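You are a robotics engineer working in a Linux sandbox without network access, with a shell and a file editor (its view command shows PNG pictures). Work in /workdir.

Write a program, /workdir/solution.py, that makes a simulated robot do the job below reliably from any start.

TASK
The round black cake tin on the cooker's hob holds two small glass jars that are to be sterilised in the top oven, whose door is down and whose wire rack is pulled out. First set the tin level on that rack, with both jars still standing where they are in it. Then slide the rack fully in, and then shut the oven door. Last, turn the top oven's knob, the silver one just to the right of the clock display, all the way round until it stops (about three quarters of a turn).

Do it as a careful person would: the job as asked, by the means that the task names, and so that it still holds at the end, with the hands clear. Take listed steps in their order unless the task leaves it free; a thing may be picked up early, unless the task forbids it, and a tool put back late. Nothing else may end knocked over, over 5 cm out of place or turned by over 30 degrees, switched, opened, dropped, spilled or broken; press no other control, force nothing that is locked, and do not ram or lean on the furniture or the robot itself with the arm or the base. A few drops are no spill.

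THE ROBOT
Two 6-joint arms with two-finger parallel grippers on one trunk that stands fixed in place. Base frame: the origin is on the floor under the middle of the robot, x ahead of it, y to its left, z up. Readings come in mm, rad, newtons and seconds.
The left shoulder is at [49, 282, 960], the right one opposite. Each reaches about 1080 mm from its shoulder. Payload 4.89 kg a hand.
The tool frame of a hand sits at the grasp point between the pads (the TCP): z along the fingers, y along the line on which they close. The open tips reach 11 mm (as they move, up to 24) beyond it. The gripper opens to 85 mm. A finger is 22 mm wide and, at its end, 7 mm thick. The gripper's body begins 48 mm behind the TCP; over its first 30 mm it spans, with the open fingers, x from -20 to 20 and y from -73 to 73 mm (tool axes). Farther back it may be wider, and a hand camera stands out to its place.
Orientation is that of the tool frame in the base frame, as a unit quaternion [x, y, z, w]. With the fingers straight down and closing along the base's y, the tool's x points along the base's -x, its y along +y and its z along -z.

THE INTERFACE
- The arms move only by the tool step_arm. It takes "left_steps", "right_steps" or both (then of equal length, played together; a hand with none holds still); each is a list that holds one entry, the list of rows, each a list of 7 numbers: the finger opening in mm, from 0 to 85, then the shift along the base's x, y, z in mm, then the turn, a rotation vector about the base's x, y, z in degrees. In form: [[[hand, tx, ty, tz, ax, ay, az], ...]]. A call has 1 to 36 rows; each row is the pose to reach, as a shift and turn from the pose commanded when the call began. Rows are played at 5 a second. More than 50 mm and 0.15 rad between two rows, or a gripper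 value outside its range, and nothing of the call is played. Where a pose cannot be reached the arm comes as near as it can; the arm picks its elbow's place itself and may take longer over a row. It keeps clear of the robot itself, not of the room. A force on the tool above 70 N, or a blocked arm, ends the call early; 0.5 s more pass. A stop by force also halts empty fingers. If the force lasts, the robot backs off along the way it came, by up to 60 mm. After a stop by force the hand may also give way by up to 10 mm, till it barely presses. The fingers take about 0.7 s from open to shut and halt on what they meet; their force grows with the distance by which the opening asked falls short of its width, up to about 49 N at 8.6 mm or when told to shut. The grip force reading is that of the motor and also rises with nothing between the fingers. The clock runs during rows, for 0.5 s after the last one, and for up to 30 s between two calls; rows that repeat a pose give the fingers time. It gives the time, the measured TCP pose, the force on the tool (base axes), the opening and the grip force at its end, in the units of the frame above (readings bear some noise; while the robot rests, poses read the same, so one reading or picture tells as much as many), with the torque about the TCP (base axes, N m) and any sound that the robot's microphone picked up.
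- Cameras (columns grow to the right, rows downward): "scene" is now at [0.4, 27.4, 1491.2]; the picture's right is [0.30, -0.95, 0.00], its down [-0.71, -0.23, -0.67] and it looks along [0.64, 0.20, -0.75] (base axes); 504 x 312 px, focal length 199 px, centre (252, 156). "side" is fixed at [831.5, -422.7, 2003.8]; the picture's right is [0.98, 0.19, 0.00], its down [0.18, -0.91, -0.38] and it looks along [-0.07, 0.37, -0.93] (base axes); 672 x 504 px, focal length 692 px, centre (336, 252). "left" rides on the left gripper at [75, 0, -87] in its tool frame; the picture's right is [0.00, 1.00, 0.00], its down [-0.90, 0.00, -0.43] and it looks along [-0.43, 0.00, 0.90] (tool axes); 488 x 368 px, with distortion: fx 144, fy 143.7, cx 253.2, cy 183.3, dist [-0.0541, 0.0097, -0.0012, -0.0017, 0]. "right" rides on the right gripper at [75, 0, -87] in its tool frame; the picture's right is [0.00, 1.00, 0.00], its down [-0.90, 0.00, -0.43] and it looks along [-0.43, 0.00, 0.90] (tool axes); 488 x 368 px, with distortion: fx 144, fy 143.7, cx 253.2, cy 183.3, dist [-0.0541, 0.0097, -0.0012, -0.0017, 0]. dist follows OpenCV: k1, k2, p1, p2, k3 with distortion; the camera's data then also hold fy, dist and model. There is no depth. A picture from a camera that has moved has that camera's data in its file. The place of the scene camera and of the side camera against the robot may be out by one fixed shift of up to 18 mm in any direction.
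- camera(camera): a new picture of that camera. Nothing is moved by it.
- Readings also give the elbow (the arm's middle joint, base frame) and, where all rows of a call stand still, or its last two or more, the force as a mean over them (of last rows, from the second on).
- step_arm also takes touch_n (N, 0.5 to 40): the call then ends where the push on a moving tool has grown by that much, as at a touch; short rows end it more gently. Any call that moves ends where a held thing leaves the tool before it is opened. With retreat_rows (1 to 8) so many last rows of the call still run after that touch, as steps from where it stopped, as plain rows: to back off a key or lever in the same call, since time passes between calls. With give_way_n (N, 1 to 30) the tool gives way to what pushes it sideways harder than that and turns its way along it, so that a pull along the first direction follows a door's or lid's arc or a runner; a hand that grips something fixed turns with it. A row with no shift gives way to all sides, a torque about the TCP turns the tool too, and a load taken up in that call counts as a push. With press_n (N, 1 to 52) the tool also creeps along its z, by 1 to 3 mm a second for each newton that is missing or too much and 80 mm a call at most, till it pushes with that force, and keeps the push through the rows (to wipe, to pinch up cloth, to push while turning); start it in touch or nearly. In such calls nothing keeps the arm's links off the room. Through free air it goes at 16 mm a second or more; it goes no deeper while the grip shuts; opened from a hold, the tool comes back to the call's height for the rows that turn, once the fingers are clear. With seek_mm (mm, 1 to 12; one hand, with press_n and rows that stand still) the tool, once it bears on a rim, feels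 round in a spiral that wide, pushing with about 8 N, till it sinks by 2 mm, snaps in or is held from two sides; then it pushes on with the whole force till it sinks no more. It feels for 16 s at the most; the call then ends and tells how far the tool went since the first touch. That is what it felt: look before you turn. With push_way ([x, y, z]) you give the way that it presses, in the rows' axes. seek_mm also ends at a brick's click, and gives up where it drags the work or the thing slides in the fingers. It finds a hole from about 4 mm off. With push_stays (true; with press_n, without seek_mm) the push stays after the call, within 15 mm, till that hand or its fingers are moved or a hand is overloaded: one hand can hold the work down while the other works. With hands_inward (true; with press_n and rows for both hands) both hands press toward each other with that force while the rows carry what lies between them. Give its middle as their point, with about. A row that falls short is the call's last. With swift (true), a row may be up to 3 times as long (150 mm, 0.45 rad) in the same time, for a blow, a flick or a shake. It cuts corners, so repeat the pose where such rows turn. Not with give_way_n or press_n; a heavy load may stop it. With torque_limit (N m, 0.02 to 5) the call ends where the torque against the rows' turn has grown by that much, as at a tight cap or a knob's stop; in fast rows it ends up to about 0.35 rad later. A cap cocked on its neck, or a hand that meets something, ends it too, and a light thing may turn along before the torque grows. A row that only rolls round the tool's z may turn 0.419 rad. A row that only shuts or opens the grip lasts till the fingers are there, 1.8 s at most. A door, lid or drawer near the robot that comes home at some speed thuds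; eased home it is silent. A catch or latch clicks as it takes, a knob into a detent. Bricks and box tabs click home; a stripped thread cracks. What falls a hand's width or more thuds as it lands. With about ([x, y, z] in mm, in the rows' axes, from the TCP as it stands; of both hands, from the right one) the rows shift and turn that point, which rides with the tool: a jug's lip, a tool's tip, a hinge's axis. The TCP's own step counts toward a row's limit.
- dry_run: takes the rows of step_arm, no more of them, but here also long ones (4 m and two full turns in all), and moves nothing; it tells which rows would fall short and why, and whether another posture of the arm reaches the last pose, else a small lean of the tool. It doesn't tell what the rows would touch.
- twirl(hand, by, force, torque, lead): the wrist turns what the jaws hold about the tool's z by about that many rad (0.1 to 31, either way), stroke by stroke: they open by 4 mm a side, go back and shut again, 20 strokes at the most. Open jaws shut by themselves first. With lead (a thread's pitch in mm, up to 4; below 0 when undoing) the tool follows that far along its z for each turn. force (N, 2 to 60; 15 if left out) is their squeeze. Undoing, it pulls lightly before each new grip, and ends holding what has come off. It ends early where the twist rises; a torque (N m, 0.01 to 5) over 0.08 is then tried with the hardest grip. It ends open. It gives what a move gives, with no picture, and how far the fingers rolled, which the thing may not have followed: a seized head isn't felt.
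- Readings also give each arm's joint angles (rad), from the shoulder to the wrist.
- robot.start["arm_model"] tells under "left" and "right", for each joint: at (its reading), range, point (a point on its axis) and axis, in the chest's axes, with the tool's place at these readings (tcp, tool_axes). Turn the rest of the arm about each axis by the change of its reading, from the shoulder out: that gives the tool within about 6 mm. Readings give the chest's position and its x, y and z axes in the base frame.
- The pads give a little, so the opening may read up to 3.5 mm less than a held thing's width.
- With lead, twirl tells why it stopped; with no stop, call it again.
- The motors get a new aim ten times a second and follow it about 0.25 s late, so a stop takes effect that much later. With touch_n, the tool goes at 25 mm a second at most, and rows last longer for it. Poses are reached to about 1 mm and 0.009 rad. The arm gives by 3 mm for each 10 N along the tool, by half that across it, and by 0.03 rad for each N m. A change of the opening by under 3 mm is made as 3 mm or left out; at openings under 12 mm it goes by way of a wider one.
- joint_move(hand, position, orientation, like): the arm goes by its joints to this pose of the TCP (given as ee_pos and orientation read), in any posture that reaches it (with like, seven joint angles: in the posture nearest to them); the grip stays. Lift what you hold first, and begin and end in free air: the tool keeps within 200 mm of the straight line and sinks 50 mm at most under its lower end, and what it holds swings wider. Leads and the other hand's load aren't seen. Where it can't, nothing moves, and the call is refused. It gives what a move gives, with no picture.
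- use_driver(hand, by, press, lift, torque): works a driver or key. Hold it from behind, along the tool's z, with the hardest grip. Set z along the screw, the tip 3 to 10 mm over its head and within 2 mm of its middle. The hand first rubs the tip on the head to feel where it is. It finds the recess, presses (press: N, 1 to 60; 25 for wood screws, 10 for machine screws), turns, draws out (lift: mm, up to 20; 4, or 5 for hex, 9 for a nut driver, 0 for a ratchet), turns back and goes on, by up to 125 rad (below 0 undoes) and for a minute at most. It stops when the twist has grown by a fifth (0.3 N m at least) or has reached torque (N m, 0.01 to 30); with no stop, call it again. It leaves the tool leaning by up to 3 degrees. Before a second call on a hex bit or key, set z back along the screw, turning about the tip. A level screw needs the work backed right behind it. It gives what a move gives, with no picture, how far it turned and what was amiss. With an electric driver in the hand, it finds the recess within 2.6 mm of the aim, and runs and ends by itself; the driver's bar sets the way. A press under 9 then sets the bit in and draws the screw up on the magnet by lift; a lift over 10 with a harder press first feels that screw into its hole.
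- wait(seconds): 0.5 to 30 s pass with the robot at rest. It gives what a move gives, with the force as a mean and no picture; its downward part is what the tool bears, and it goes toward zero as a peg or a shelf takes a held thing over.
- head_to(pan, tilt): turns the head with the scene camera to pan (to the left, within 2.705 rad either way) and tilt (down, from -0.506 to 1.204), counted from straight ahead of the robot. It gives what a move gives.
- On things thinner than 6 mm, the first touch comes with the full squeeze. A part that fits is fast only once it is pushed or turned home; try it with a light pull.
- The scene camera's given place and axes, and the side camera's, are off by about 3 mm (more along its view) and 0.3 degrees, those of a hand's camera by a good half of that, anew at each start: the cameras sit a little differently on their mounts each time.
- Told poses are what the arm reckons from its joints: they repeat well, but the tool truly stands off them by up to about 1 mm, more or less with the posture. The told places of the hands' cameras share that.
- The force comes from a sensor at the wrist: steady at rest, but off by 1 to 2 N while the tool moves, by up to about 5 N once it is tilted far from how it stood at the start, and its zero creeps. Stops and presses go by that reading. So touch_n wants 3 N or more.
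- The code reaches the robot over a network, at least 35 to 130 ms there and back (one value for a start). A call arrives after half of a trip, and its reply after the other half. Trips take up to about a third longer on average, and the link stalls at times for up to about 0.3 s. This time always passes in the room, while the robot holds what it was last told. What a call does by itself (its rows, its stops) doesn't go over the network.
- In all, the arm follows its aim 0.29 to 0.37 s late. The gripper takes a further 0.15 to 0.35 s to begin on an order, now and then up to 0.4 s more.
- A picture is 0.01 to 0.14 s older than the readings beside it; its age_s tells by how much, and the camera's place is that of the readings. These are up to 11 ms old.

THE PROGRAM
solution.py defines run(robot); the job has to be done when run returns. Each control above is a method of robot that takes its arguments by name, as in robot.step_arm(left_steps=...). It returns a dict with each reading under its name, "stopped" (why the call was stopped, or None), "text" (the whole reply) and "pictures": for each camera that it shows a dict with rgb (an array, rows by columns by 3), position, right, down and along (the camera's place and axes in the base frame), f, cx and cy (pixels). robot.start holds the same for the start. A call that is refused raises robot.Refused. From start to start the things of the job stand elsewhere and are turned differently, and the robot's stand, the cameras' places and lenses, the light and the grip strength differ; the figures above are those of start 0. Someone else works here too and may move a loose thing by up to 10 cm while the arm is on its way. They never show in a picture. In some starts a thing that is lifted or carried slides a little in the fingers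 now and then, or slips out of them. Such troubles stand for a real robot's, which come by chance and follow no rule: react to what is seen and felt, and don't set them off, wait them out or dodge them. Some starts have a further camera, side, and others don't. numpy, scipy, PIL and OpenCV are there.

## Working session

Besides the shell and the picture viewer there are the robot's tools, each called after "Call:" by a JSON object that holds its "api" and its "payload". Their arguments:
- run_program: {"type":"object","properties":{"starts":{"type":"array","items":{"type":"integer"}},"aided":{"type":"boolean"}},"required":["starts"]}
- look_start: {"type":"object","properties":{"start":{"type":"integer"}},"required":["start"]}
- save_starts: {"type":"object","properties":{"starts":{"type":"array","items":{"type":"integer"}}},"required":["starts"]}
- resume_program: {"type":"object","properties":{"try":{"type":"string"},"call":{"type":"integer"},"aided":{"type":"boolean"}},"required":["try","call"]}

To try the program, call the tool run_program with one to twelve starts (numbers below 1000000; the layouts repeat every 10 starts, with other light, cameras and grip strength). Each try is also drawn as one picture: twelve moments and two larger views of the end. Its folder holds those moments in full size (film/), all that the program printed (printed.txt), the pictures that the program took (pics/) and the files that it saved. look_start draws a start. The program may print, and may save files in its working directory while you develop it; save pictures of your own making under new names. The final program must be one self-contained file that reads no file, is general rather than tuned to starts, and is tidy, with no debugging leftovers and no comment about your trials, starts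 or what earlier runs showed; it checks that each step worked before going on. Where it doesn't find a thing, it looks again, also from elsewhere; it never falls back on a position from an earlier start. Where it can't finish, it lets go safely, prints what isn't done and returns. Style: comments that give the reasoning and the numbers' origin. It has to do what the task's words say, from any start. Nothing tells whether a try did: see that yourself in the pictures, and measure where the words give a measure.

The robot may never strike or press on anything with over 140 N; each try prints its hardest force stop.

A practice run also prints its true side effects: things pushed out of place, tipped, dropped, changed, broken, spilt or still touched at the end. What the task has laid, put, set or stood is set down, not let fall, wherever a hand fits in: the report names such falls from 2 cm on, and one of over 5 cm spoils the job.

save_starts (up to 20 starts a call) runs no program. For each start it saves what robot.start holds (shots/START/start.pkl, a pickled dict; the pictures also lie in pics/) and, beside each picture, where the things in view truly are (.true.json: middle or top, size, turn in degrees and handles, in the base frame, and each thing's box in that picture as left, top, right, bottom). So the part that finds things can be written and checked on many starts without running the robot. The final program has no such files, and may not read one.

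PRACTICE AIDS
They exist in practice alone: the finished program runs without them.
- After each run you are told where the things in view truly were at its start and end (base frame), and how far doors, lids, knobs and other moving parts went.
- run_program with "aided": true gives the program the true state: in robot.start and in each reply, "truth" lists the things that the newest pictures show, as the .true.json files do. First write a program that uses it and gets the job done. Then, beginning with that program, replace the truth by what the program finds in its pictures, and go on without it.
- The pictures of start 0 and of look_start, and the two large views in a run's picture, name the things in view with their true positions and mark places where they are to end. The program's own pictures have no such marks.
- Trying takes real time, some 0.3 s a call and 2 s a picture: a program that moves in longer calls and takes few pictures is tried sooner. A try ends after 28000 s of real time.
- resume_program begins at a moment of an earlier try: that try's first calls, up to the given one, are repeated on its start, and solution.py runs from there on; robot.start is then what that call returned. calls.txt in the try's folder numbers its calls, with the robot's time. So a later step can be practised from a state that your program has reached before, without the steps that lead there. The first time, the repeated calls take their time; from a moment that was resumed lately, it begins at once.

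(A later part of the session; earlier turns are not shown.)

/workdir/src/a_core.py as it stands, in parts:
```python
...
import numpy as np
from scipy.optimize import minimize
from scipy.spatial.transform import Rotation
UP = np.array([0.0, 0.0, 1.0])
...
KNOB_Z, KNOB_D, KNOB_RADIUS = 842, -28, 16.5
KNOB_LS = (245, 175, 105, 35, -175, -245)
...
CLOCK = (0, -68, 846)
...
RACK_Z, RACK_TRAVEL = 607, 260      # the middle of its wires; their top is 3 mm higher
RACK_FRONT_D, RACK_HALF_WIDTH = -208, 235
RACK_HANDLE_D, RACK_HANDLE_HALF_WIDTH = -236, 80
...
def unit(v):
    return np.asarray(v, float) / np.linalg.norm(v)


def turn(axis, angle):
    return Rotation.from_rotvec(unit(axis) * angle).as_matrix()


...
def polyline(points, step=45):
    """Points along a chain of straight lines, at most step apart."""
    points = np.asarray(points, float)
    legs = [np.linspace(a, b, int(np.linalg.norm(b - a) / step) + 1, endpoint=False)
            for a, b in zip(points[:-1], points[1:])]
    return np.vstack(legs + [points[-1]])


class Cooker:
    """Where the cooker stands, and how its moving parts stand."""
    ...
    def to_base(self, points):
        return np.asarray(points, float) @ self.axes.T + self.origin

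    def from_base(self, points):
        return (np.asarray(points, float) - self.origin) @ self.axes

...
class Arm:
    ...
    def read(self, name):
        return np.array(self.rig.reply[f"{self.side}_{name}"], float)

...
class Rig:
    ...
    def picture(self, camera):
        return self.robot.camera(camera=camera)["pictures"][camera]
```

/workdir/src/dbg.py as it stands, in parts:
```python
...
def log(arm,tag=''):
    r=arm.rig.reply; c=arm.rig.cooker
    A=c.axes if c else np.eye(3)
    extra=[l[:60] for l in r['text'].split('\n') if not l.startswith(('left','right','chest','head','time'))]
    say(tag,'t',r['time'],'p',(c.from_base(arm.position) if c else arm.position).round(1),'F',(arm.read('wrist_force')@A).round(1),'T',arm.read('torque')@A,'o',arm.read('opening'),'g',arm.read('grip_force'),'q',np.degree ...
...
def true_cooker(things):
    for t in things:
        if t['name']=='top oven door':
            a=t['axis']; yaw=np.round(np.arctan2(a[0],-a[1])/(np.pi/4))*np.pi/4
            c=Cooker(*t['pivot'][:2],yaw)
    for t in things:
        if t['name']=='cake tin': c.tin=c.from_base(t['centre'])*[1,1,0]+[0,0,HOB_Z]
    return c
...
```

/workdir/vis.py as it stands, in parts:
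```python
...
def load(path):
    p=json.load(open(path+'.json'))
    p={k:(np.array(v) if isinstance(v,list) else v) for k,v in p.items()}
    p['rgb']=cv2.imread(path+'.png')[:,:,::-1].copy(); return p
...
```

```bash
cd /workdir; cat > tl.py <<'EOF'
import sys,re,glob
for d in sys.argv[1:]:
    print('==',d)
    for l in open(glob.glob(d+'/**/log.txt',recursive=True)[0]):
        l=l.strip()
        if l.startswith('carry l') or l.startswith('carry r'): print(l[:90])
        if re.match(r'(lifted|carry|placed) +tin',l): print('   ',' | '.join(p for p in l.split('|') if 'tin' in p or 'jar' in p).replace('  ',' '))
EOF
python tl.py runs/012_start{10,20,11,12,13,8,5} | cut -c1-130; grep -v '^  ' runs/012_start12/log.txt | tail -4 | cut -c1-220
```

```text
== runs/012_start10
carry left False (np.float64(29.803609604963953), (30, 27, 2), 120, -1, -1, 0, 70)
    lifted tin [139, -85, 980] tilt=2 |  jar [139, -53, 982] tilt=2 |  jar [138, -117, 979] tilt=2
    carry tin [-169, 70, 981] tilt=2 |  jar [-169, 103, 982] tilt=2 |  jar [-170, 38, 980] tilt=2
    carry tin [-168, 71, 667] tilt=2 |  jar [-168, 103, 669] tilt=2 |  jar [-169, 39, 667] tilt=2
    carry tin [-54, 70, 666] tilt=2 |  jar [-54, 102, 667] tilt=2 |  jar [-55, 38, 666] tilt=2
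    placed tin [-54, 69, 647] tilt=0 |  jar [-53, 101, 648] tilt=0 |  jar [-54, 37, 648] tilt=0
== runs/012_start20
carry left False (np.float64(29.803609604963953), (30, 27, 2), 120, -1, -1, 0, 70)
    lifted tin [139, -85, 980] tilt=2 |  jar [139, -53, 981] tilt=2 |  jar [138, -117, 980] tilt=2
    carry tin [-168, 69, 980] tilt=2 |  jar [-168, 103, 982] tilt=2 |  jar [-169, 37, 980] tilt=2
    carry tin [-169, 70, 667] tilt=2 |  jar [-168, 103, 668] tilt=2 |  jar [-170, 38, 666] tilt=2
    carry tin [-54, 71, 666] tilt=2 |  jar [-53, 103, 668] tilt=2 |  jar [-54, 39, 666] tilt=2
    placed tin [-54, 70, 647] tilt=0 |  jar [-53, 103, 648] tilt=0 |  jar [-54, 37, 648] tilt=0
== runs/012_start11
carry right False (np.float64(35.715075564204454), (0, 30, 2), 135, 1, 1, 0, 0)
    lifted tin [144, -88, 982] tilt=1 |  jar [143, -56, 983] tilt=1 |  jar [146, -120, 982] tilt=1
    carry tin [-162, 5, 982] tilt=1 |  jar [-164, 37, 983] tilt=1 |  jar [-160, -27, 983] tilt=1
    carry tin [-163, 5, 667] tilt=3 |  jar [-165, 38, 667] tilt=3 |  jar [-160, -26, 668] tilt=3
    carry tin [-48, 5, 667] tilt=3 |  jar [-50, 37, 667] tilt=3 |  jar [-46, -27, 668] tilt=3
    placed tin [-48, 4, 647] tilt=0 |  jar [-49, 37, 648] tilt=0 |  jar [-45, -28, 648] tilt=0
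== runs/012_start12
carry left False (np.float64(27.184302159825293), (55, 12, 9), 120, -1, -1, -25, 0)
    lifted tin [221, -136, 974] tilt=4 |  jar [222, -103, 977] tilt=4 |  jar [221, -168, 973] tilt=4
== runs/012_start13
carry right False (np.float64(39.87819649846493), (0, 30, 2), 225, 1, -1, 0, 0)
    lifted tin [145, -95, 982] tilt=1 |  jar [144, -127, 983] tilt=1 |  jar [147, -63, 982] tilt=1
    carry tin [-162, -6, 981] tilt=3 |  jar [-164, -38, 981] tilt=3 |  jar [-159, 26, 982] tilt=3
    carry tin [-162, -6, 667] tilt=3 |  jar [-164, -38, 667] tilt=3 |  jar [-159, 26, 669] tilt=3
    carry tin [-49, -4, 665] tilt=5 |  jar [-50, -36, 664] tilt=5 |  jar [-46, 28, 667] tilt=5
    placed tin [-49, -3, 647] tilt=0 |  jar [-50, -36, 648] tilt=0 |  jar [-46, 28, 648] tilt=0
== runs/012_start8
carry left False (np.float64(13.53376119294736), (55, 12, 9), 60, -1, -1, 25, 0)
    lifted tin [177, -136, 975] tilt=4 |  jar [178, -105, 977] tilt=4 |  jar [178, -168, 975] tilt=4
    carry tin [-165, 3, 977] tilt=4 |  jar [-179, 33, 979] tilt=4 |  jar [-152, -25, 976] tilt=4
    carry tin [-166, 4, 663] tilt=4 |  jar [-179, 33, 665] tilt=4 |  jar [-152, -25, 663] tilt=4
    carry tin [-50, 4, 662] tilt=4 |  jar [-63, 33, 664] tilt=4 |  jar [-36, -25, 662] tilt=4
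    placed tin [-51, 3, 647] tilt=0 |  jar [-64, 32, 648] tilt=0 |  jar [-35, -25, 648] tilt=0
== runs/012_start5
carry right False (np.float64(35.429096111782066), (48, 17, 6), 120, -1, -1, 0, 0)
    lifted tin [138, -177, 975] tilt=4 |  jar [139, -146, 978] tilt=4 |  jar [136, -209, 974] tilt=4
    carry tin [-170, 2, 976] tilt=4 |  jar [-170, 34, 979] tilt=4 |  jar [-171, -30, 975] tilt=4
    carry tin [-171, 3, 662] tilt=4 |  jar [-170, 35, 664] tilt=4 |  jar [-172, -29, 660] tilt=4
    carry tin [-59, 1, 657] tilt=6 |  jar [-57, 33, 659] tilt=6 |  jar [-60, -30, 656] tilt=6
    placed tin [-57, 1, 647] tilt=0 |  jar [-55, 33, 648] tilt=0 |  jar [-58, -31, 648] tilt=0
pre t 22.4 p [ 126.9  -72.4 1007.6] F [ 2.8 -3.4  0.9] T [0.29 0.28 0.55] o 26.0 g 0.2 q [20, 64, 26, 93, 145, -81] 
in t 26.9 p [174.2 -53.9 973.6] F [ 2.8 -3.2  1.1] T [0.24 0.3  0.52] o 26.0 g 0.0 q [16, 64, 32, 103, 145, -87] 
grip t 28.6 p [173.7 -54.1 975.5] F [ 2.3 -2.1  2.3] T [-0.13  0.39  0.48] o 9.9 g 44.1 q [16, 64, 33, 104, 145, -87] 
lift t 31.2 p [ 173.7  -52.3 1007. ] F [ 2.6 -3.6 -5.2] T [0.77 0.49 0.52] o 9.6 g 43.8 q [16, 63, 30, 100, 145, -87] 
```

```bash
cd /workdir; cat > data.py <<'EOF'
import pickle,glob,numpy as np,cv2,os
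def shots(pattern='runs/01[0-9]_start*',tags=None):
    for d in sorted(glob.glob(pattern)):
        f=d+'/shots.pkl'
        if not os.path.exists(f): continue
        for s in pickle.load(open(f,'rb')):
            if tags is None or s['tag'] in tags:
                s['run']=d[5:]; yield s
def sheet(ims,cols,out,scale=1):
    ims=[cv2.resize(i,None,fx=scale,fy=scale,interpolation=cv2.INTER_AREA if scale<1 else cv2.INTER_CUBIC) for i in ims]
    h=max(i.shape[0] for i in ims); w=max(i.shape[1] for i in ims)
    S=np.zeros((h*((len(ims)+cols-1)//cols),w*cols,3),np.uint8)
    for k,i in enumerate(ims):
        if i.ndim==2: i=np.dstack([i]*3)
        S[k//cols*h:k//cols*h+i.shape[0],k%cols*w:k%cols*w+i.shape[1]]=i
    cv2.imwrite(out,S[:,:,::-1])
EOF
python -c "
from data import *
S=list(shots('runs/012*',['head']))
print(S[0]['pic'].keys(), type(S[0]['pic']['position']), S[0]['pic']['rgb'].dtype)
sheet([s['pic']['rgb'] for s in S[:9]],3,'v/m.png')
S=list(shots('runs/012*',['survey']))
sheet([s['pic']['rgb'] for s in S[:9]],3,'v/m2.png')
print([s['run'] for s in S])
"
```

```text
dict_keys(['position', 'right', 'down', 'along', 'f', 'cx', 'cy', 'age_s', 'rgb']) <class 'numpy.ndarray'> uint8
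['012_start10', '012_start11', '012_start12', '012_start13', '012_start20', '012_start4', '012_start5', '012_start7', '012_start8', '012_start9']
```

View /workdir/v/m.png

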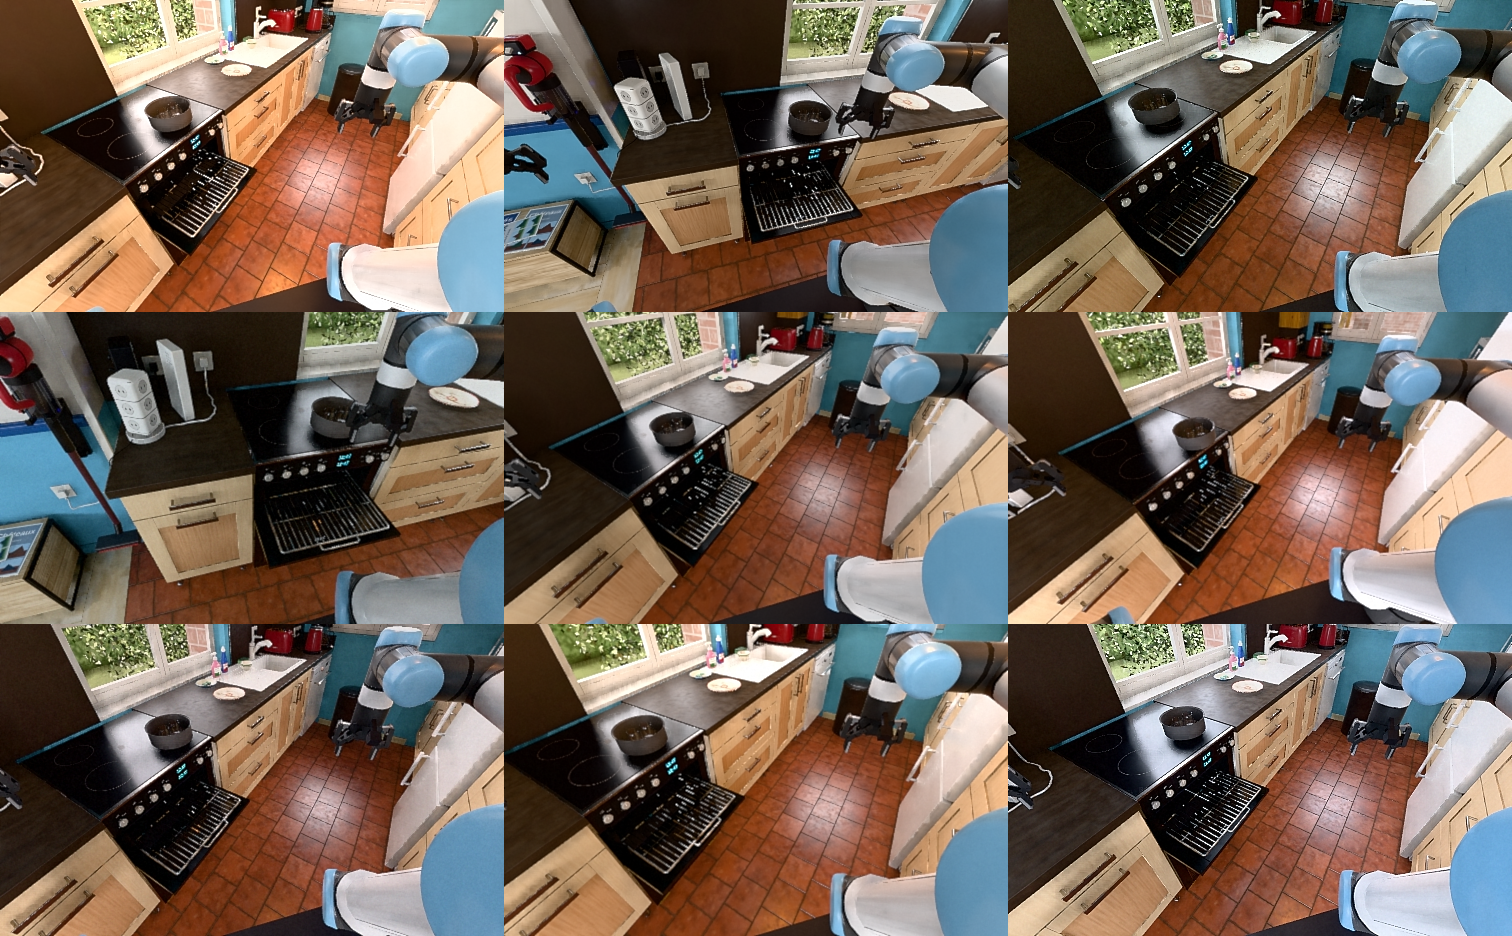

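View /workdir/v/m2.png

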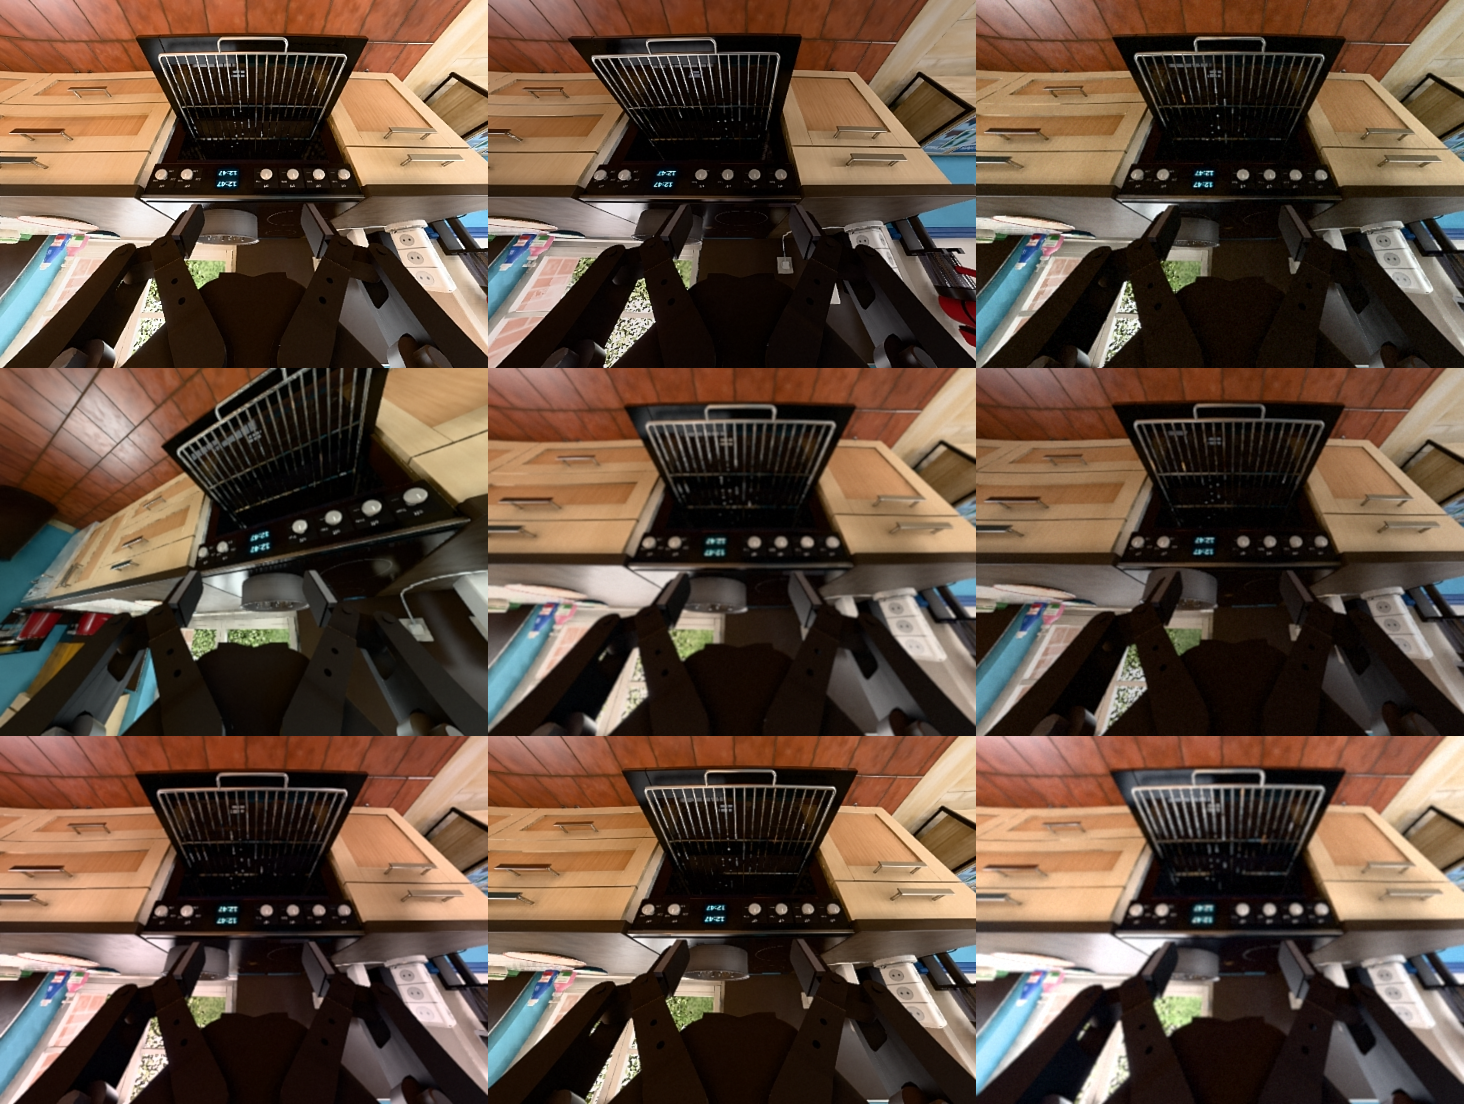

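```bash
cd /workdir; cat > src/b_see.py <<'EOF'


# ---------------------------------------------------------------------------
# Seeing. Known shapes are laid over a picture and shifted till they fit it.
# ---------------------------------------------------------------------------
def lens(picture):
    matrix = np.array([[picture["f"], 0, picture["cx"]], [0, picture.get("fy", picture["f"]), picture["cy"]], [0, 0, 1]])
    axes = np.array([picture["right"], picture["down"], picture["along"]], float)
    return matrix, np.array(picture.get("dist", np.zeros(5)), float), axes


def project(picture, points):
    """The column and row at which points (base frame) show; far outside the picture if they do not."""
    matrix, (k1, k2, p1, p2, k3), axes = lens(picture)
    local = (np.asarray(points, float) - picture["position"]) @ axes.T
    x, y = np.moveaxis(local[..., :2] / np.maximum(local[..., 2:], 1e-3), -1, 0)
    r2 = x * x + y * y
    gain = 1 + r2 * (k1 + r2 * (k2 + r2 * k3))
    bent = np.stack([x * gain + 2 * p1 * x * y + p2 * (r2 + 2 * x * x),
                     y * gain + p1 * (r2 + 2 * y * y) + 2 * p2 * x * y], -1)
    return np.where(((local[..., 2] > 1) & (r2 < 6))[..., None], bent * np.diag(matrix)[:2] + matrix[:2, 2], -1000)


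def rays(picture, pixels):
    matrix, distortion, axes = lens(picture)
    flat = cv2.undistortPoints(np.reshape(pixels, (-1, 1, 2)).astype(float), matrix, distortion)[:, 0]
    return flat @ axes[:2] + axes[2]


def sample(image, picture, points):
    """The image's values where the points show; NaN outside it."""
    column, row = np.moveaxis(project(picture, points), -1, 0)
    return map_coordinates(image, [row, column], order=1, cval=np.nan)


def blurred(image, pixels):
    return cv2.GaussianBlur(image, (0, 0), pixels)


def whiteness(picture):
    """Bare metal is bright in all three colours, wood and tiles are not. The logarithm evens out the light."""
    return np.log(picture["rgb"].min(2).astype(np.float32) + 25)


def climb(score, start, steps):
    """The nearest maximum of a score; steps gives the size of the first moves."""
    start = np.asarray(start, float)
    result = minimize(lambda v: -score(v), start, method="Nelder-Mead",
                      options=dict(initial_simplex=np.vstack([start, start + np.diag(steps)]), xatol=0.02, fatol=1e-4))
    return result.x, -result.fun


def knob_marks():
    """For each knob: five points on its face, and four on the black panel round it."""
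    cross = np.array([(0, 1, 0), (0, -1, 0), (0, 0, 1), (0, 0, -1)])
    middles = np.array([(KNOB_D + 4, l, KNOB_Z) for l in KNOB_LS])[:, None]
    return middles + 10 * np.vstack([cross, (0, 0, 0)]), middles + 27 * cross


def rack_marks(rack_in=0):
    """Points on the rack's front bar, side bars and handle, each with two points 9 mm beside the wire."""
    wires = [((RACK_FRONT_D, -215), (RACK_FRONT_D, 215)), ((RACK_HANDLE_D, -65), (RACK_HANDLE_D, 65))]
    for way in (1, -1):
        wires += [((RACK_FRONT_D + 20, way * RACK_HALF_WIDTH), (-30, way * RACK_HALF_WIDTH))]
    on, beside = [], []
    for a, b in wires:
        points = polyline([(a[0] + rack_in, a[1], RACK_Z), (b[0] + rack_in, b[1], RACK_Z)], 14)[:, None]
        on.append(points)
        beside.append(points + np.outer((9, -9), np.cross(UP, unit(points[-1, 0] - points[0, 0]))))
    return np.vstack(on), np.vstack(beside)


def contrast(image, picture, poses, marks):
    """For each pose (x, y, yaw) of the cooker: by how much its marks are brighter than what is round them."""
    poses = np.atleast_2d(poses)
    turns = Rotation.from_rotvec(np.outer(poses[:, 2], UP)).as_matrix()
    origins = (poses * (1, 1, 0))[:, None, None]
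    on, beside = (sample(image, picture, np.einsum("pij,mnj->pmni", turns, m) + origins) for m in marks)
    return np.nan_to_num(on.mean(2) - (beside.mean(2) + beside.max(2)) / 2).mean(1)


def see_cooker(picture):
    """The cooker's pose (x, y, yaw) in a picture of its front, or None.

    The clock's cyan digits give candidates for one point of it. The row of knobs picks out the
    right one and gives the heading, and the rack's wires sharpen both.
    """
    red, green, blue = np.moveaxis(picture["rgb"].astype(np.float32), 2, 0)
    cyan = np.maximum(np.minimum(green, blue) - red, 0)
    cyan = blurred(cyan, 3) - blurred(cyan, 8)
    rows, columns = np.nonzero((cyan == cv2.dilate(cyan, np.ones((9, 9)))) & (cyan > 3))
    strongest = np.argsort(-cyan[rows, columns])[:40]
    poses = []
    for ray in rays(picture, np.c_[columns, rows][strongest]) if len(rows) else ():
        reach = (CLOCK[2] - picture["position"][2]) / ray[2]
        if 0 < reach < 2000:
            clock = picture["position"] + reach * ray
            for yaw in np.arctan2(ray[1], ray[0]) + np.radians(np.arange(-76, 77, 2)):
                for shift in itertools.product((-10, 0, 10), (-12, 0, 12), (0,)):
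                    poses.append((*(clock - turn(UP, yaw) @ np.add(CLOCK, shift))[:2], yaw))
    if not poses:
        return None
    white = whiteness(picture)
    soft, sharp, knobs, rack = blurred(white, 1.2), blurred(white, 0.6), knob_marks(), rack_marks()
    pose = poses[np.argmax(contrast(soft, picture, poses, knobs))]
    pose, _ = climb(lambda p: contrast(soft, picture, p, knobs)[0], pose, (5, 5, 0.02))
    # The wires are too thin to be climbed to from afar, so a grid of nearby poses comes first.
    near = pose + np.array(list(itertools.product(range(-12, 13, 3), range(-12, 13, 3), np.arange(-3, 4) * 0.008)))

    def fit(p):
        return contrast(soft, picture, p, knobs) + 2 * contrast(sharp, picture, p, rack)

    pose, _ = climb(lambda p: fit(p)[0], near[np.argmax(fit(near))], (2, 2, 0.005))
    return pose, contrast(soft, picture, pose, knobs)[0], contrast(sharp, picture, pose, rack)[0]
EOF
sed -i 's/^from scipy.optimize import minimize/from scipy.ndimage import map_coordinates\nfrom scipy.optimize import minimize/' src/a_core.py
cat > tv1.py <<'EOF'
from data import *
import time,sys
exec(open('src/a_core.py').read()); exec(open('src/b_see.py').read())
np.set_printoptions(precision=2,suppress=True,linewidth=200)
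for tag in sys.argv[1:]:
  for s in shots('runs/01[02]*',[tag]):
    t=time.time(); r=see_cooker(s['pic']); c=Cooker(*s['cooker'])
    if r is None: print(tag,s['run'],None); continue
    e=c.from_base([*r[0][:2],0])
    print(tag,s['run'],e[:2].round(1),round(np.degrees(r[0][2]-c.pose[2]),2),np.array(r[1:]),round(time.time()-t,1))
EOF
python tv1.py head survey
```

```text
head 010_start0 [10.1 12.8] 0.09 [1.09 0.73] 0.5
head 010_start2 [  1.4 -11.1] -0.13 [0.96 0.57] 0.6
head 010_start3 [17.4 13.4] 0.23 [1.09 0.94] 0.8
head 010_start8 [  2.2 -10.2] 0.25 [1.16 0.76] 0.5
head 012_start10 [ 0.  -6.3] 0.39 [1.11 0.68] 0.5
head 012_start11 [-0.5 -7.6] -0.26 [0.96 0.68] 0.7
head 012_start12 [8.5 7.8] 0.32 [1.19 0.91] 0.5
head 012_start13 [ 4.2 -2.2] -0.1 [1.04 0.69] 0.6
head 012_start20 [2.9 6.8] 0.09 [0.91 0.49] 0.4
head 012_start4 [-8.9 -1.1] -0.03 [0.92 0.51] 0.6
head 012_start5 [15.1  1.3] 0.26 [1.09 0.68] 0.4
head 012_start7 [20.2  1.5] -0.0 [1.08 0.57] 0.4
head 012_start8 [  2.1 -10.8] 0.34 [1.17 0.78] 0.4
head 012_start9 [15.   6.5] 0.56 [1.01 0.56] 0.4
survey 010_start0 [-0.7  1.9] 0.3 [1.35 1.14] 0.2
survey 010_start2 [-0.9 -0. ] 0.44 [1.26 0.93] 0.2
survey 010_start3 [ 2.6 -2.5] 0.45 [1.44 0.9 ] 0.2
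survey 010_start8 [-1.9 -1.7] 0.44 [1.31 0.89] 0.2
survey 012_start10 [-21.3  -7.2] -1.7 [0.46 0.55] 0.2
survey 012_start11 [ 5.  -0.9] 0.14 [1.2  1.09] 0.3
survey 012_start12 [0.8 0.3] 0.28 [1.39 1.19] 0.2
survey 012_start13 [-3.4 -1.8] 0.54 [1.42 0.89] 0.3
survey 012_start20 [ 0.8 -2. ] 0.22 [1.26 0.94] 0.2
survey 012_start4 [0.2 0.4] 0.46 [1.24 1.02] 0.2
survey 012_start5 [ 1.7 -0.8] 0.33 [1.48 1.18] 0.2
survey 012_start7 [-2.8 -1.3] 0.33 [1.39 1.19] 0.3
survey 012_start8 [-2.1 -1.2] 0.41 [1.34 0.9 ] 0.3
survey 012_start9 [-2.   0.4] 0.47 [1.33 1.04] 0.3
```

```bash
cd /workdir; cat > tv2.py <<'EOF'
from data import *
import time,sys
exec(open('src/a_core.py').read()); exec(open('src/b_see.py').read())
np.set_printoptions(precision=2,suppress=True,linewidth=200)
S=list(shots('runs/01[02]*',['survey']))
def rect(s,z,dr,lr,res=1):
    c=Cooker(*s['cooker']); D,L=np.meshgrid(np.arange(dr[1],dr[0],-res),np.arange(lr[1],lr[0],-res),indexing='ij')
    P=c.to_base(np.stack([D,L,0*D+z],-1)); return np.nan_to_num(np.dstack([sample(s['pic']['rgb'][...,k].astype(np.float32),s['pic'],P) for k in range(3)]))
def front(s,d,zr,lr,res=1):
    c=Cooker(*s['cooker']); Z,L=np.meshgrid(np.arange(zr[1],zr[0],-res),np.arange(lr[1],lr[0],-res),indexing='ij')
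    P=c.to_base(np.stack([0*Z+d,L,Z],-1)); return np.nan_to_num(np.dstack([sample(s['pic']['rgb'][...,k].astype(np.float32),s['pic'],P) for k in range(3)]))
A=np.mean([rect(s,607,(-270,30),(-300,300),.5) for s in S],0).astype(np.uint8)
B=np.mean([front(s,-24,(790,900),(-300,300),.5) for s in S],0).astype(np.uint8)
C=front([s for s in S if s['run']=='012_start10'][0],-24,(790,900),(-300,300),.5).astype(np.uint8)
for on in rack_marks()[0][:,0]: cv2.circle(A,(int((300-on[1])*2),int((30-on[0])*2)),1,(255,0,0),-1)
for on in np.vstack([m.reshape(-1,3) for m in knob_marks()]): cv2.circle(B,(int((300-on[1])*2),int((900-on[2])*2)),1,(255,0,0),-1)
sheet([np.vstack([C,B,A])],1,'v/m.png')
# per wire offsets
for name,a,b in (('frontL',(-208,100),(-208,210)),('frontR',(-208,-210),(-208,-100)),('handle',(-236,-60),(-236,60)),('leftF',(-190,235),(-120,235)),('leftB',(-110,235),(-40,235)),('rightF',(-190,-235),(-120,-235)),('rightB',(-110,-235),(-40,-235))):
    out=[]
    for s in S:
        c=Cooker(*s['cooker']); P=polyline([(*a,607),(*b,607)],4); n=np.array([1,0,0] if a[0]==b[0] else [0,1,0])
        o=np.arange(-8,8.1,.25); v=sample(blurred(whiteness(s['pic']),.6),s['pic'],c.to_base(P[:,None]+o[:,None]*n)).mean(0)
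        out.append(o[np.argmax(v)])
    print(name,np.median(out),np.array(out))
EOF
python tv2.py
```

```text
frontL -1.75 [-1.5  -2.   -8.   -3.25  2.5   4.    0.   -8.    0.25 -0.75  1.   -3.75 -3.25 -3.25]
frontR 0.625 [ 0.25  0.25  3.75 -0.75  4.25  5.    1.75 -2.5   2.    1.    2.25 -2.   -0.75 -0.75]
handle 0.125 [ 0.25  0.   -8.   -1.75  3.5   5.25  1.25 -8.    1.25  1.    1.75 -2.   -1.25 -2.5 ]
leftF -1.5 [ 1.5  -1.   -8.   -2.5  -4.5  -1.25  0.25 -8.   -2.5  -1.25 -0.75 -2.5  -1.75  0.5 ]
leftB -1.75 [ 1.25 -0.75 -3.5  -2.   -4.25 -1.25  0.   -3.75 -3.25 -2.25 -1.5  -2.25 -1.25  0.25]
rightF -2.25 [ 0.5  -0.75 -4.25 -3.5  -3.75 -0.75 -0.5  -2.25 -2.25 -0.25 -2.5  -2.25 -3.   -1.75]
rightB -2.5 [ 0.25 -1.   -3.75 -3.75 -4.   -1.25 -1.   -3.   -3.   -0.25 -2.5  -2.5  -3.5  -1.5 ]
```

View /workdir/v/m.png

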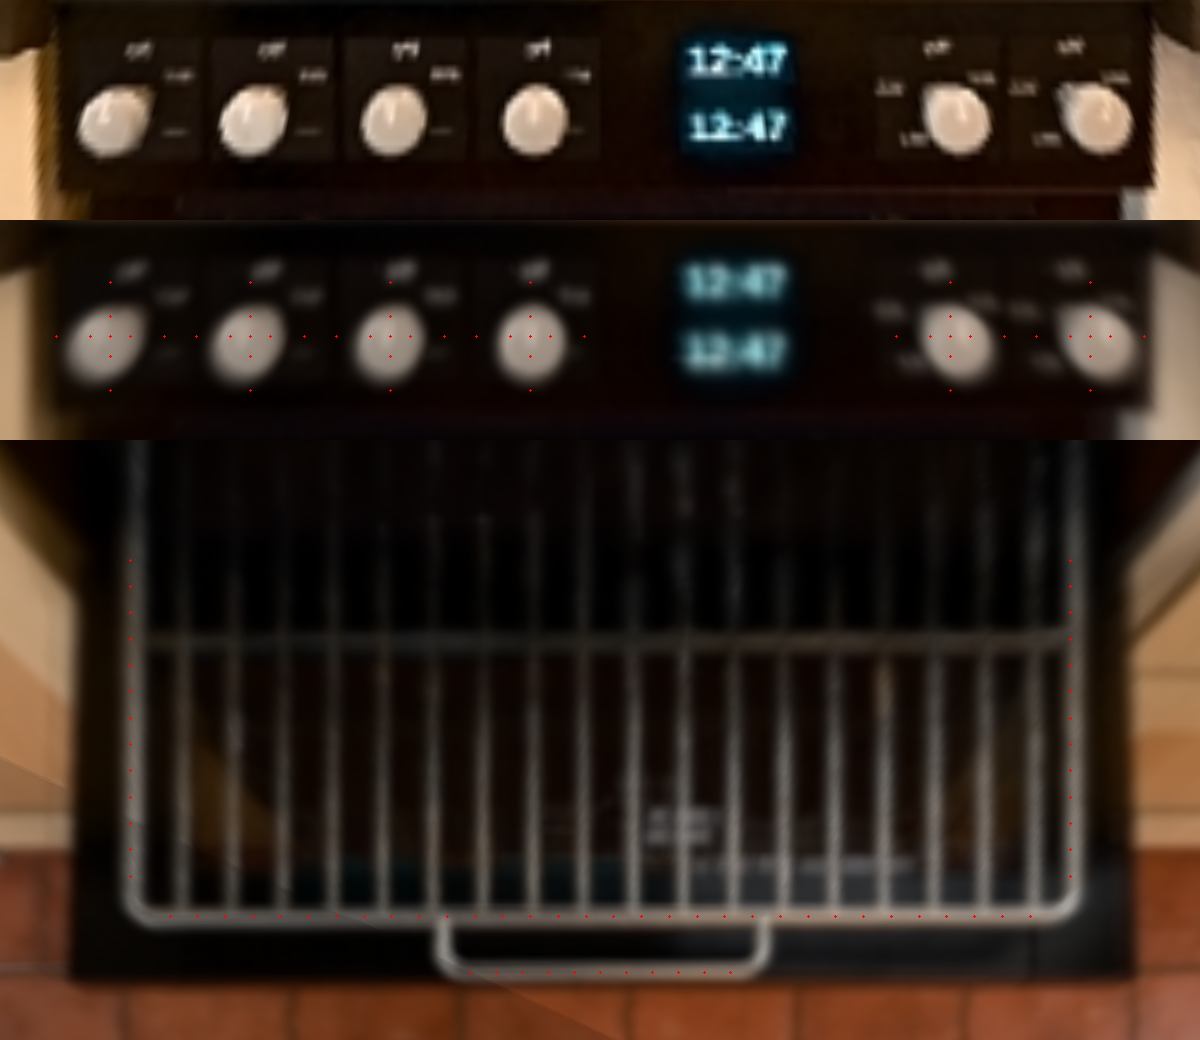

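```bash
cd /workdir; python - <<'EOF'
s=open('src/b_see.py').read()
s=s.replace('''    matrix = np.array([[picture["f"], 0, picture["cx"]], [0, picture.get("fy", picture["f"]), picture["cy"]], [0, 0, 1]])''','''    # cx and cy count from the picture's corner, half a pixel before the middle of the first pixel.
    matrix = np.array([[picture["f"], 0, picture["cx"] - 0.5],
                       [0, picture.get("fy", picture["f"]), picture["cy"] - 0.5], [0, 0, 1]])''')
a=s.index('def see_cooker'); 
s=s[:a]+'''def see_cooker(picture):
    """The cooker's pose (x, y, yaw) in a picture of its front, or None.

    Any bright spot at the knobs' height may be a knob. The row of four and two knobs, with the
    clock in the gap, fits in one place only; the rack's wires then sharpen the fit.
    """
    white = whiteness(picture)
    spots = blurred(white, 2) - blurred(white, 5)
    rows, columns = np.nonzero(spots == cv2.dilate(spots, np.ones((5, 5))))
    ways = rays(picture, np.c_[columns, rows][np.argsort(-spots[rows, columns])])
    places = picture["position"] + ways * (KNOB_Z - picture["position"][2]) / np.minimum(ways[:, 2:], -1e-6)
    poses = []
    for place in places[np.linalg.norm(places - picture["position"], axis=1) < 1700][:120]:
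        sight = place - picture["position"]
        for yaw in np.arctan2(sight[1], sight[0]) + np.radians(np.arange(-76, 77, 2)):
            poses += [(*(place - turn(UP, yaw) @ (KNOB_D, l, 0))[:2], yaw) for l in (175, 105, 35)]
    if not poses:
        return None
    soft, sharp, knobs, rack = blurred(white, 1.2), blurred(white, 0.6), knob_marks(), rack_marks()
    pose = poses[np.argmax(contrast(soft, picture, poses, knobs))]
    pose, _ = climb(lambda p: contrast(soft, picture, p, knobs)[0], pose, (5, 5, 0.02))
    # The wires are too thin to be climbed to from afar, so a grid of nearby poses comes first.
    near = pose + np.array(list(itertools.product(range(-12, 13, 3), range(-12, 13, 3), np.arange(-3, 4) * 0.008)))

    def fit(p):
        return contrast(soft, picture, p, knobs) + 2 * contrast(sharp, picture, p, rack)

    pose, _ = climb(lambda p: fit(p)[0], near[np.argmax(fit(near))], (2, 2, 0.005))
    return pose, contrast(soft, picture, pose, knobs)[0], contrast(sharp, picture, pose, rack)[0]
'''
s=s.replace('(KNOB_D + 4, l, KNOB_Z)','(KNOB_D, l, KNOB_Z)')
open('src/b_see.py','w').write(s)
EOF
python tv1.py head survey; python tv2.py
cat > tv3.py <<'EOF'
from data import *
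import time,sys,json
exec(open('src/a_core.py').read()); exec(open('src/b_see.py').read()); 
import os; os.chdir('v'); exec(open('../src/dbg.py').read()); os.chdir('..')
for s in range(20):
    st=pickle.load(open(f'shots/{s}/start.pkl','rb')); th=sum([json.load(open(f))['things'] for f in glob.glob(f'shots/{s}/pics/*.true.json')],[])
    c=true_cooker(th); r=see_cooker(st['pictures']['scene']); e=c.from_base([*r[0][:2],0])
    print(s,e[:2].round(1),round(np.degrees(r[0][2]-c.pose[2]),2),np.array(r[1:]),list(st['pictures']))
EOF
python tv3.py
```

```text
head 010_start0 [ 6.2 12.9] -0.14 [1.1  0.74] 0.6
head 010_start2 [ -1.7 -11.3] -0.57 [1.01 0.59] 0.6
head 010_start3 [14.9 12.2] 0.12 [1.13 0.94] 0.6
head 010_start8 [-1.1 -9.6] -0.01 [1.17 0.8 ] 0.6
head 012_start10 [-3.6 -5.7] 0.18 [1.08 0.71] 0.6
head 012_start11 [-2.8 -8.9] -0.25 [0.92 0.7 ] 0.6
head 012_start12 [5.6 8.3] 0.07 [1.24 0.94] 0.6
head 012_start13 [ 2.  -3.2] -0.14 [0.94 0.71] 0.6
head 012_start20 [-0.7  7. ] -0.17 [0.97 0.51] 0.6
head 012_start4 [-12.9  -0.8] -0.15 [0.88 0.52] 0.6
head 012_start5 [11.8  2. ] 0.06 [1.06 0.72] 0.6
head 012_start7 [16.9  2. ] -0.11 [0.98 0.58] 0.7
head 012_start8 [-1.1 -9.8] 0.11 [1.18 0.82] 0.7
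head 012_start9 [11.4  6.6] 0.37 [1.05 0.58] 0.6
survey 010_start0 [0.6 3.5] 0.38 [1.48 1.13] 0.7
survey 010_start2 [0.4 1.6] 0.45 [1.34 0.92] 0.7
survey 010_start3 [ 4.7 -2.2] 0.24 [1.48 0.94] 0.8
survey 010_start8 [-0.6 -0. ] 0.53 [1.38 0.87] 0.7
survey 012_start10 [ 4.5 -1.6] 0.39 [1.63 1.33] 0.7
survey 012_start11 [6.3 0.3] 0.1 [1.33 1.09] 0.7
survey 012_start12 [2.1 1.7] 0.3 [1.48 1.18] 0.6
survey 012_start13 [-0.8 -1.8] 0.18 [1.45 0.92] 0.6
survey 012_start20 [ 2.2 -0.2] 0.32 [1.4  0.95] 0.6
survey 012_start4 [1.6 1.6] 0.45 [1.38 1.04] 0.6
survey 012_start5 [3.4 1. ] 0.37 [1.53 1.16] 0.6
survey 012_start7 [-1.7 -0. ] 0.32 [1.55 1.19] 0.6
survey 012_start8 [-0.7  0.8] 0.54 [1.39 0.88] 0.8
survey 012_start9 [-0.6  2.3] 0.51 [1.36 1.02] 0.7
frontL -0.75 [-0.5  -1.   -8.   -2.25  3.5   5.    1.   -8.    1.25  0.    2.   -2.75 -2.25 -2.25]
frontR 1.625 [ 1.25  1.25  5.25  0.25  5.25  6.25  2.75 -1.    3.    2.    3.25 -1.    0.25  0.25]
handle 0.875 [ 1.    0.75 -8.   -0.75  4.5   6.25  2.   -8.    2.    1.75  2.5  -1.25 -0.5  -1.5 ]
leftF 0.375 [ 3.25  1.   -8.   -0.5  -2.25  0.75  2.25 -8.   -0.5   0.5   1.25 -0.25  0.25  2.5 ]
leftB 0.625 [ 3.75  1.25 -2.25  0.75 -2.    0.5   2.75 -2.25 -1.5  -0.25  1.    0.    0.75  2.5 ]
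rightF -1.5 [ 1.25  0.   -3.25 -3.   -3.   -0.75  0.   -2.75 -1.5   0.25 -1.75 -1.5  -2.25 -1.  ]
rightB -1.875 [ 1.    0.   -3.75 -2.25 -3.5  -1.    0.25 -2.75 -1.75  0.75 -2.25 -2.   -2.25 -1.  ]
0 [ 3.  12.4] -0.02 [1.01 0.68] ['scene', 'right', 'left', 'side']
1 [11.2 -8.3] 0.47 [0.83 0.71] ['scene', 'right', 'left', 'side']
2 [ -3.5 -10.8] -0.6 [0.91 0.51] ['scene', 'right', 'left', 'side']
3 [14.9  8.6] 0.12 [0.91 0.62] ['scene', 'right', 'left', 'side']
4 [-11.2  -4.1] -0.11 [0.84 0.56] ['scene', 'right', 'left', 'side']
5 [11.4  1.2] -0.09 [1.02 0.68] ['scene', 'right', 'left', 'side']
6 [ 9.2 -1.6] 0.1 [1.13 0.83] ['scene', 'right', 'left', 'side']
7 [18.   2.3] -0.06 [0.9  0.55] ['scene', 'right', 'left', 'side']
8 [ 0.4 -8.7] -0.08 [1.1  0.78] ['scene', 'right', 'left', 'side']
9 [10.3  7.3] 0.2 [0.89 0.59] ['scene', 'right', 'left', 'side']
10 [-2.8 -6.6] 0.13 [1.04 0.64] ['scene', 'right', 'left', 'side']
11 [-1.4 -7.3] -0.28 [0.91 0.66] ['scene', 'right', 'left', 'side']
12 [ 4.8 10. ] 0.08 [1.21 0.86] ['scene', 'right', 'left', 'side']
13 [ 1.5 -0.7] -0.08 [0.93 0.61] ['scene', 'right', 'left', 'side']
14 [7.  7.4] 0.51 [0.86 0.6 ] ['scene', 'right', 'left', 'side']
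15 [ 6.1 -2.9] 0.07 [1.04 0.84] ['scene', 'right', 'left', 'side']
16 [ 2.1 -8.2] -0.09 [0.95 0.57] ['scene', 'right', 'left', 'side']
17 [ 2.4 -8.9] -0.24 [0.63 0.49] ['scene', 'right', 'left', 'side']
18 [13.9  4. ] -0.12 [1.03 0.7 ] ['scene', 'right', 'left', 'side']
19 [ 15.  -10.5] -0.2 [1.04 0.71] ['scene', 'right', 'left', 'side']
```

```bash
cd /workdir; python -c "
from data import *
R=['012_start10','012_start11','012_start12','012_start4','012_start8']
ims=[]
for r in R:
    S=list(shots('runs/'+r))
    g=lambda t,k=0:([s['pic']['rgb'] for s in S if s['tag']==t]+[np.zeros((368,488,3),np.uint8)]*3)[k]
    ims+=[g('hob'),g('pregrasp'),g('carry',0),g('carry',2)]
sheet(ims,4,'v/m.png',0.85)
"
```

```text
(no output)
```

View /workdir/v/m.png

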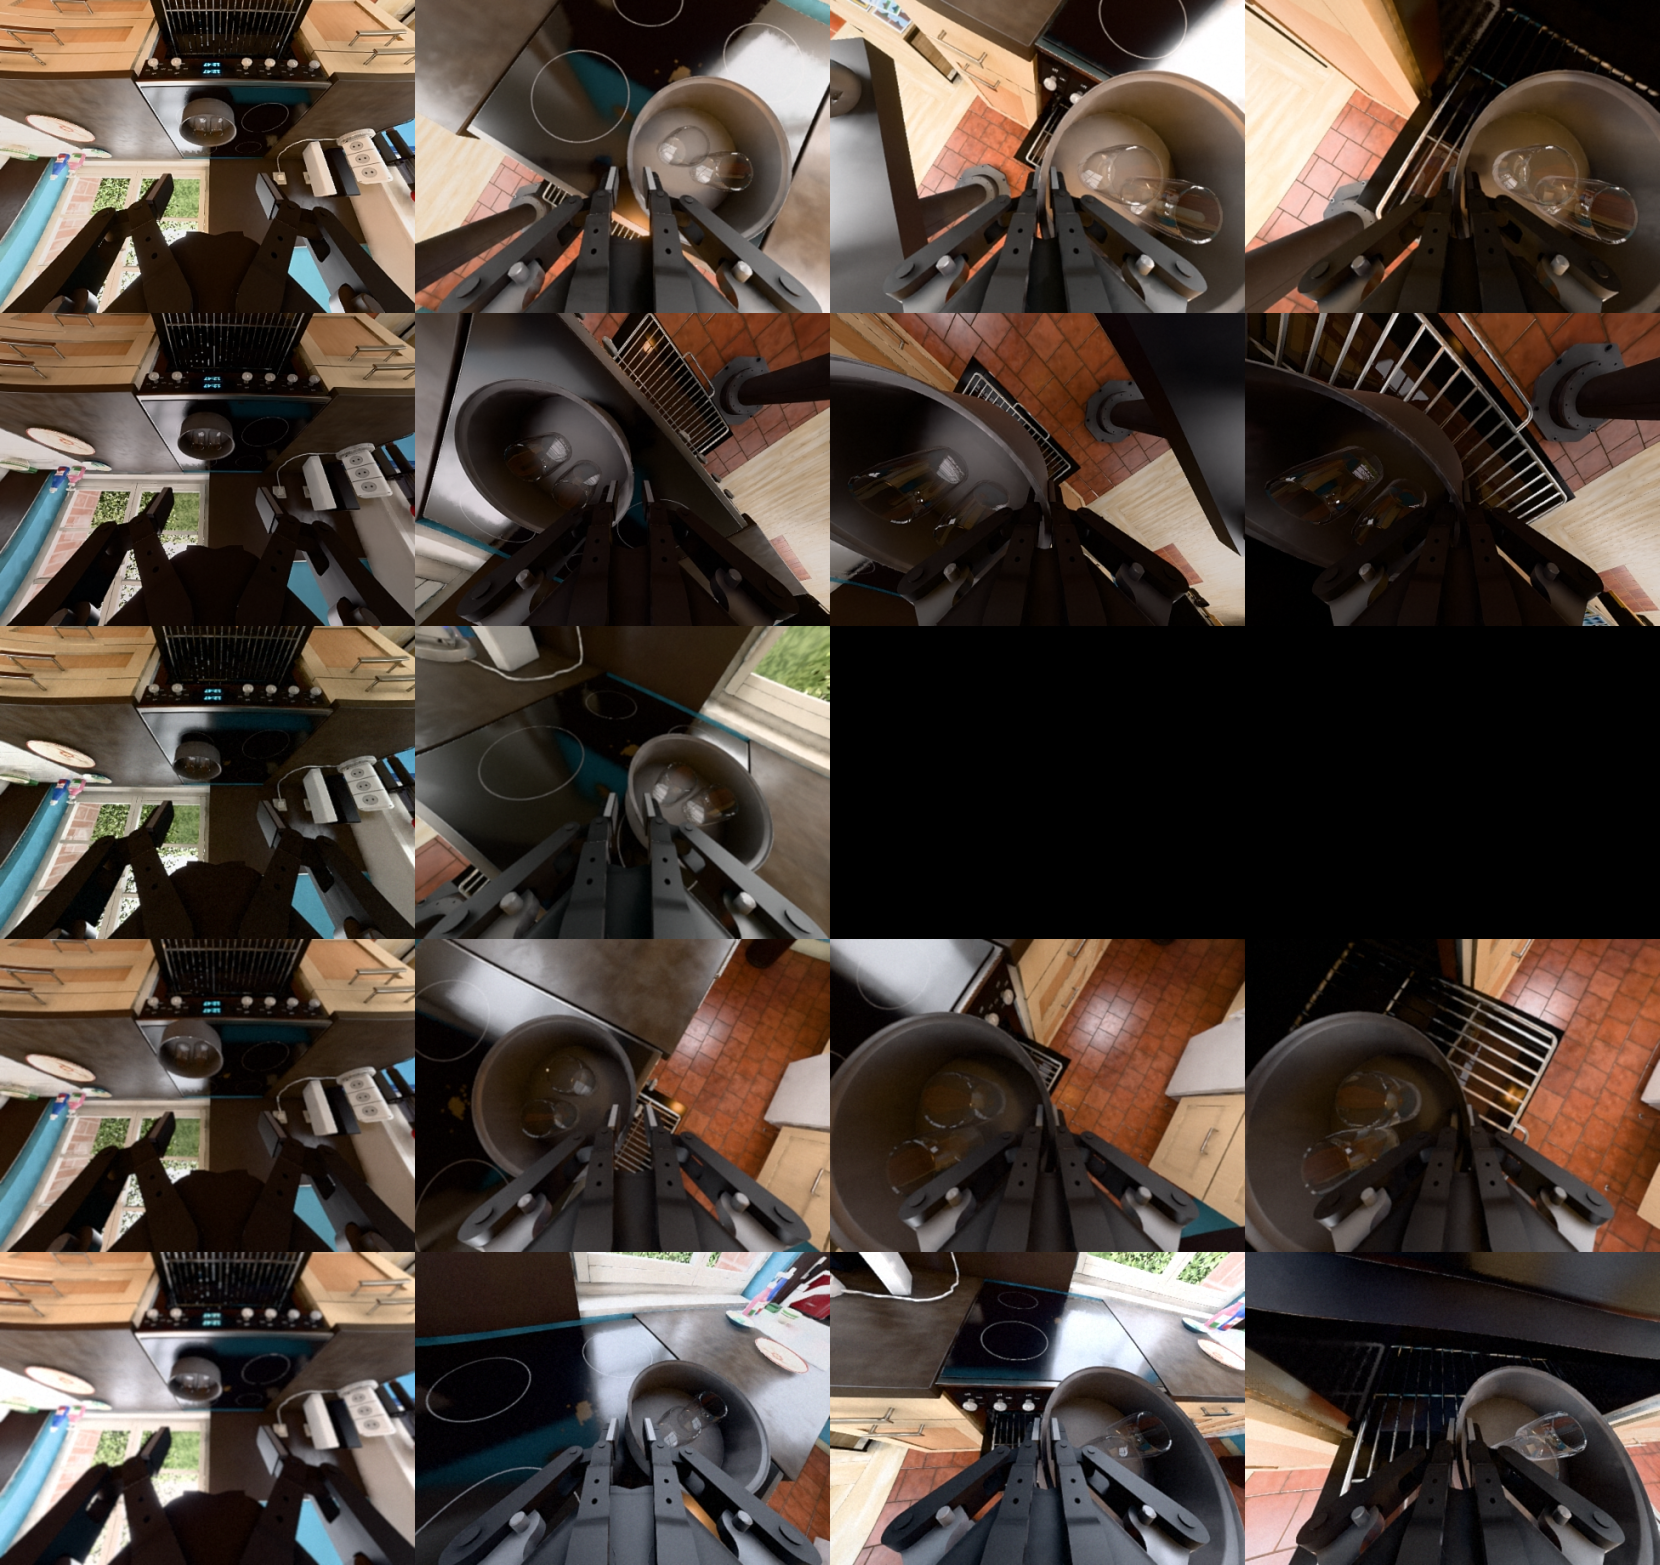

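```bash
cd /workdir; cat > tv4.py <<'EOF'
from data import *
exec(open('src/a_core.py').read()); exec(open('src/b_see.py').read())
def tin(s): return [t for t in s['truth'] if t['name']=='cake tin']
ims=[]
for tag in ('pregrasp','hob'):
  for s in list(shots('runs/012*',[tag]))[:8]:
    c=np.array(tin(s)[0]['centre'],float); c[2]=983
    R,A=np.meshgrid(np.arange(80,120,.4),np.radians(np.arange(0,360,.5)),indexing='ij')
    P=c+np.stack([R*np.cos(A),R*np.sin(A),0*R],-1)
    im=np.nan_to_num(np.dstack([sample(s['pic']['rgb'][...,k].astype(np.float32),s['pic'],P) for k in range(3)]))
    im=(255*(im/255)**.6).astype(np.uint8); im[::25,::8]=(0,255,0); ims.append(im)
sheet(ims,2,'v/m.png')
print(tin(s))
EOF
python tv4.py
```

```text
[{'name': 'cake tin', 'centre': [961.0, 227.0, 948.0], 'size': [210.0, 207.0, 75.0], 'yaw': -135.0, 'tilt': 0, 'foot_top_z': [911.0, 986.0]}]
```

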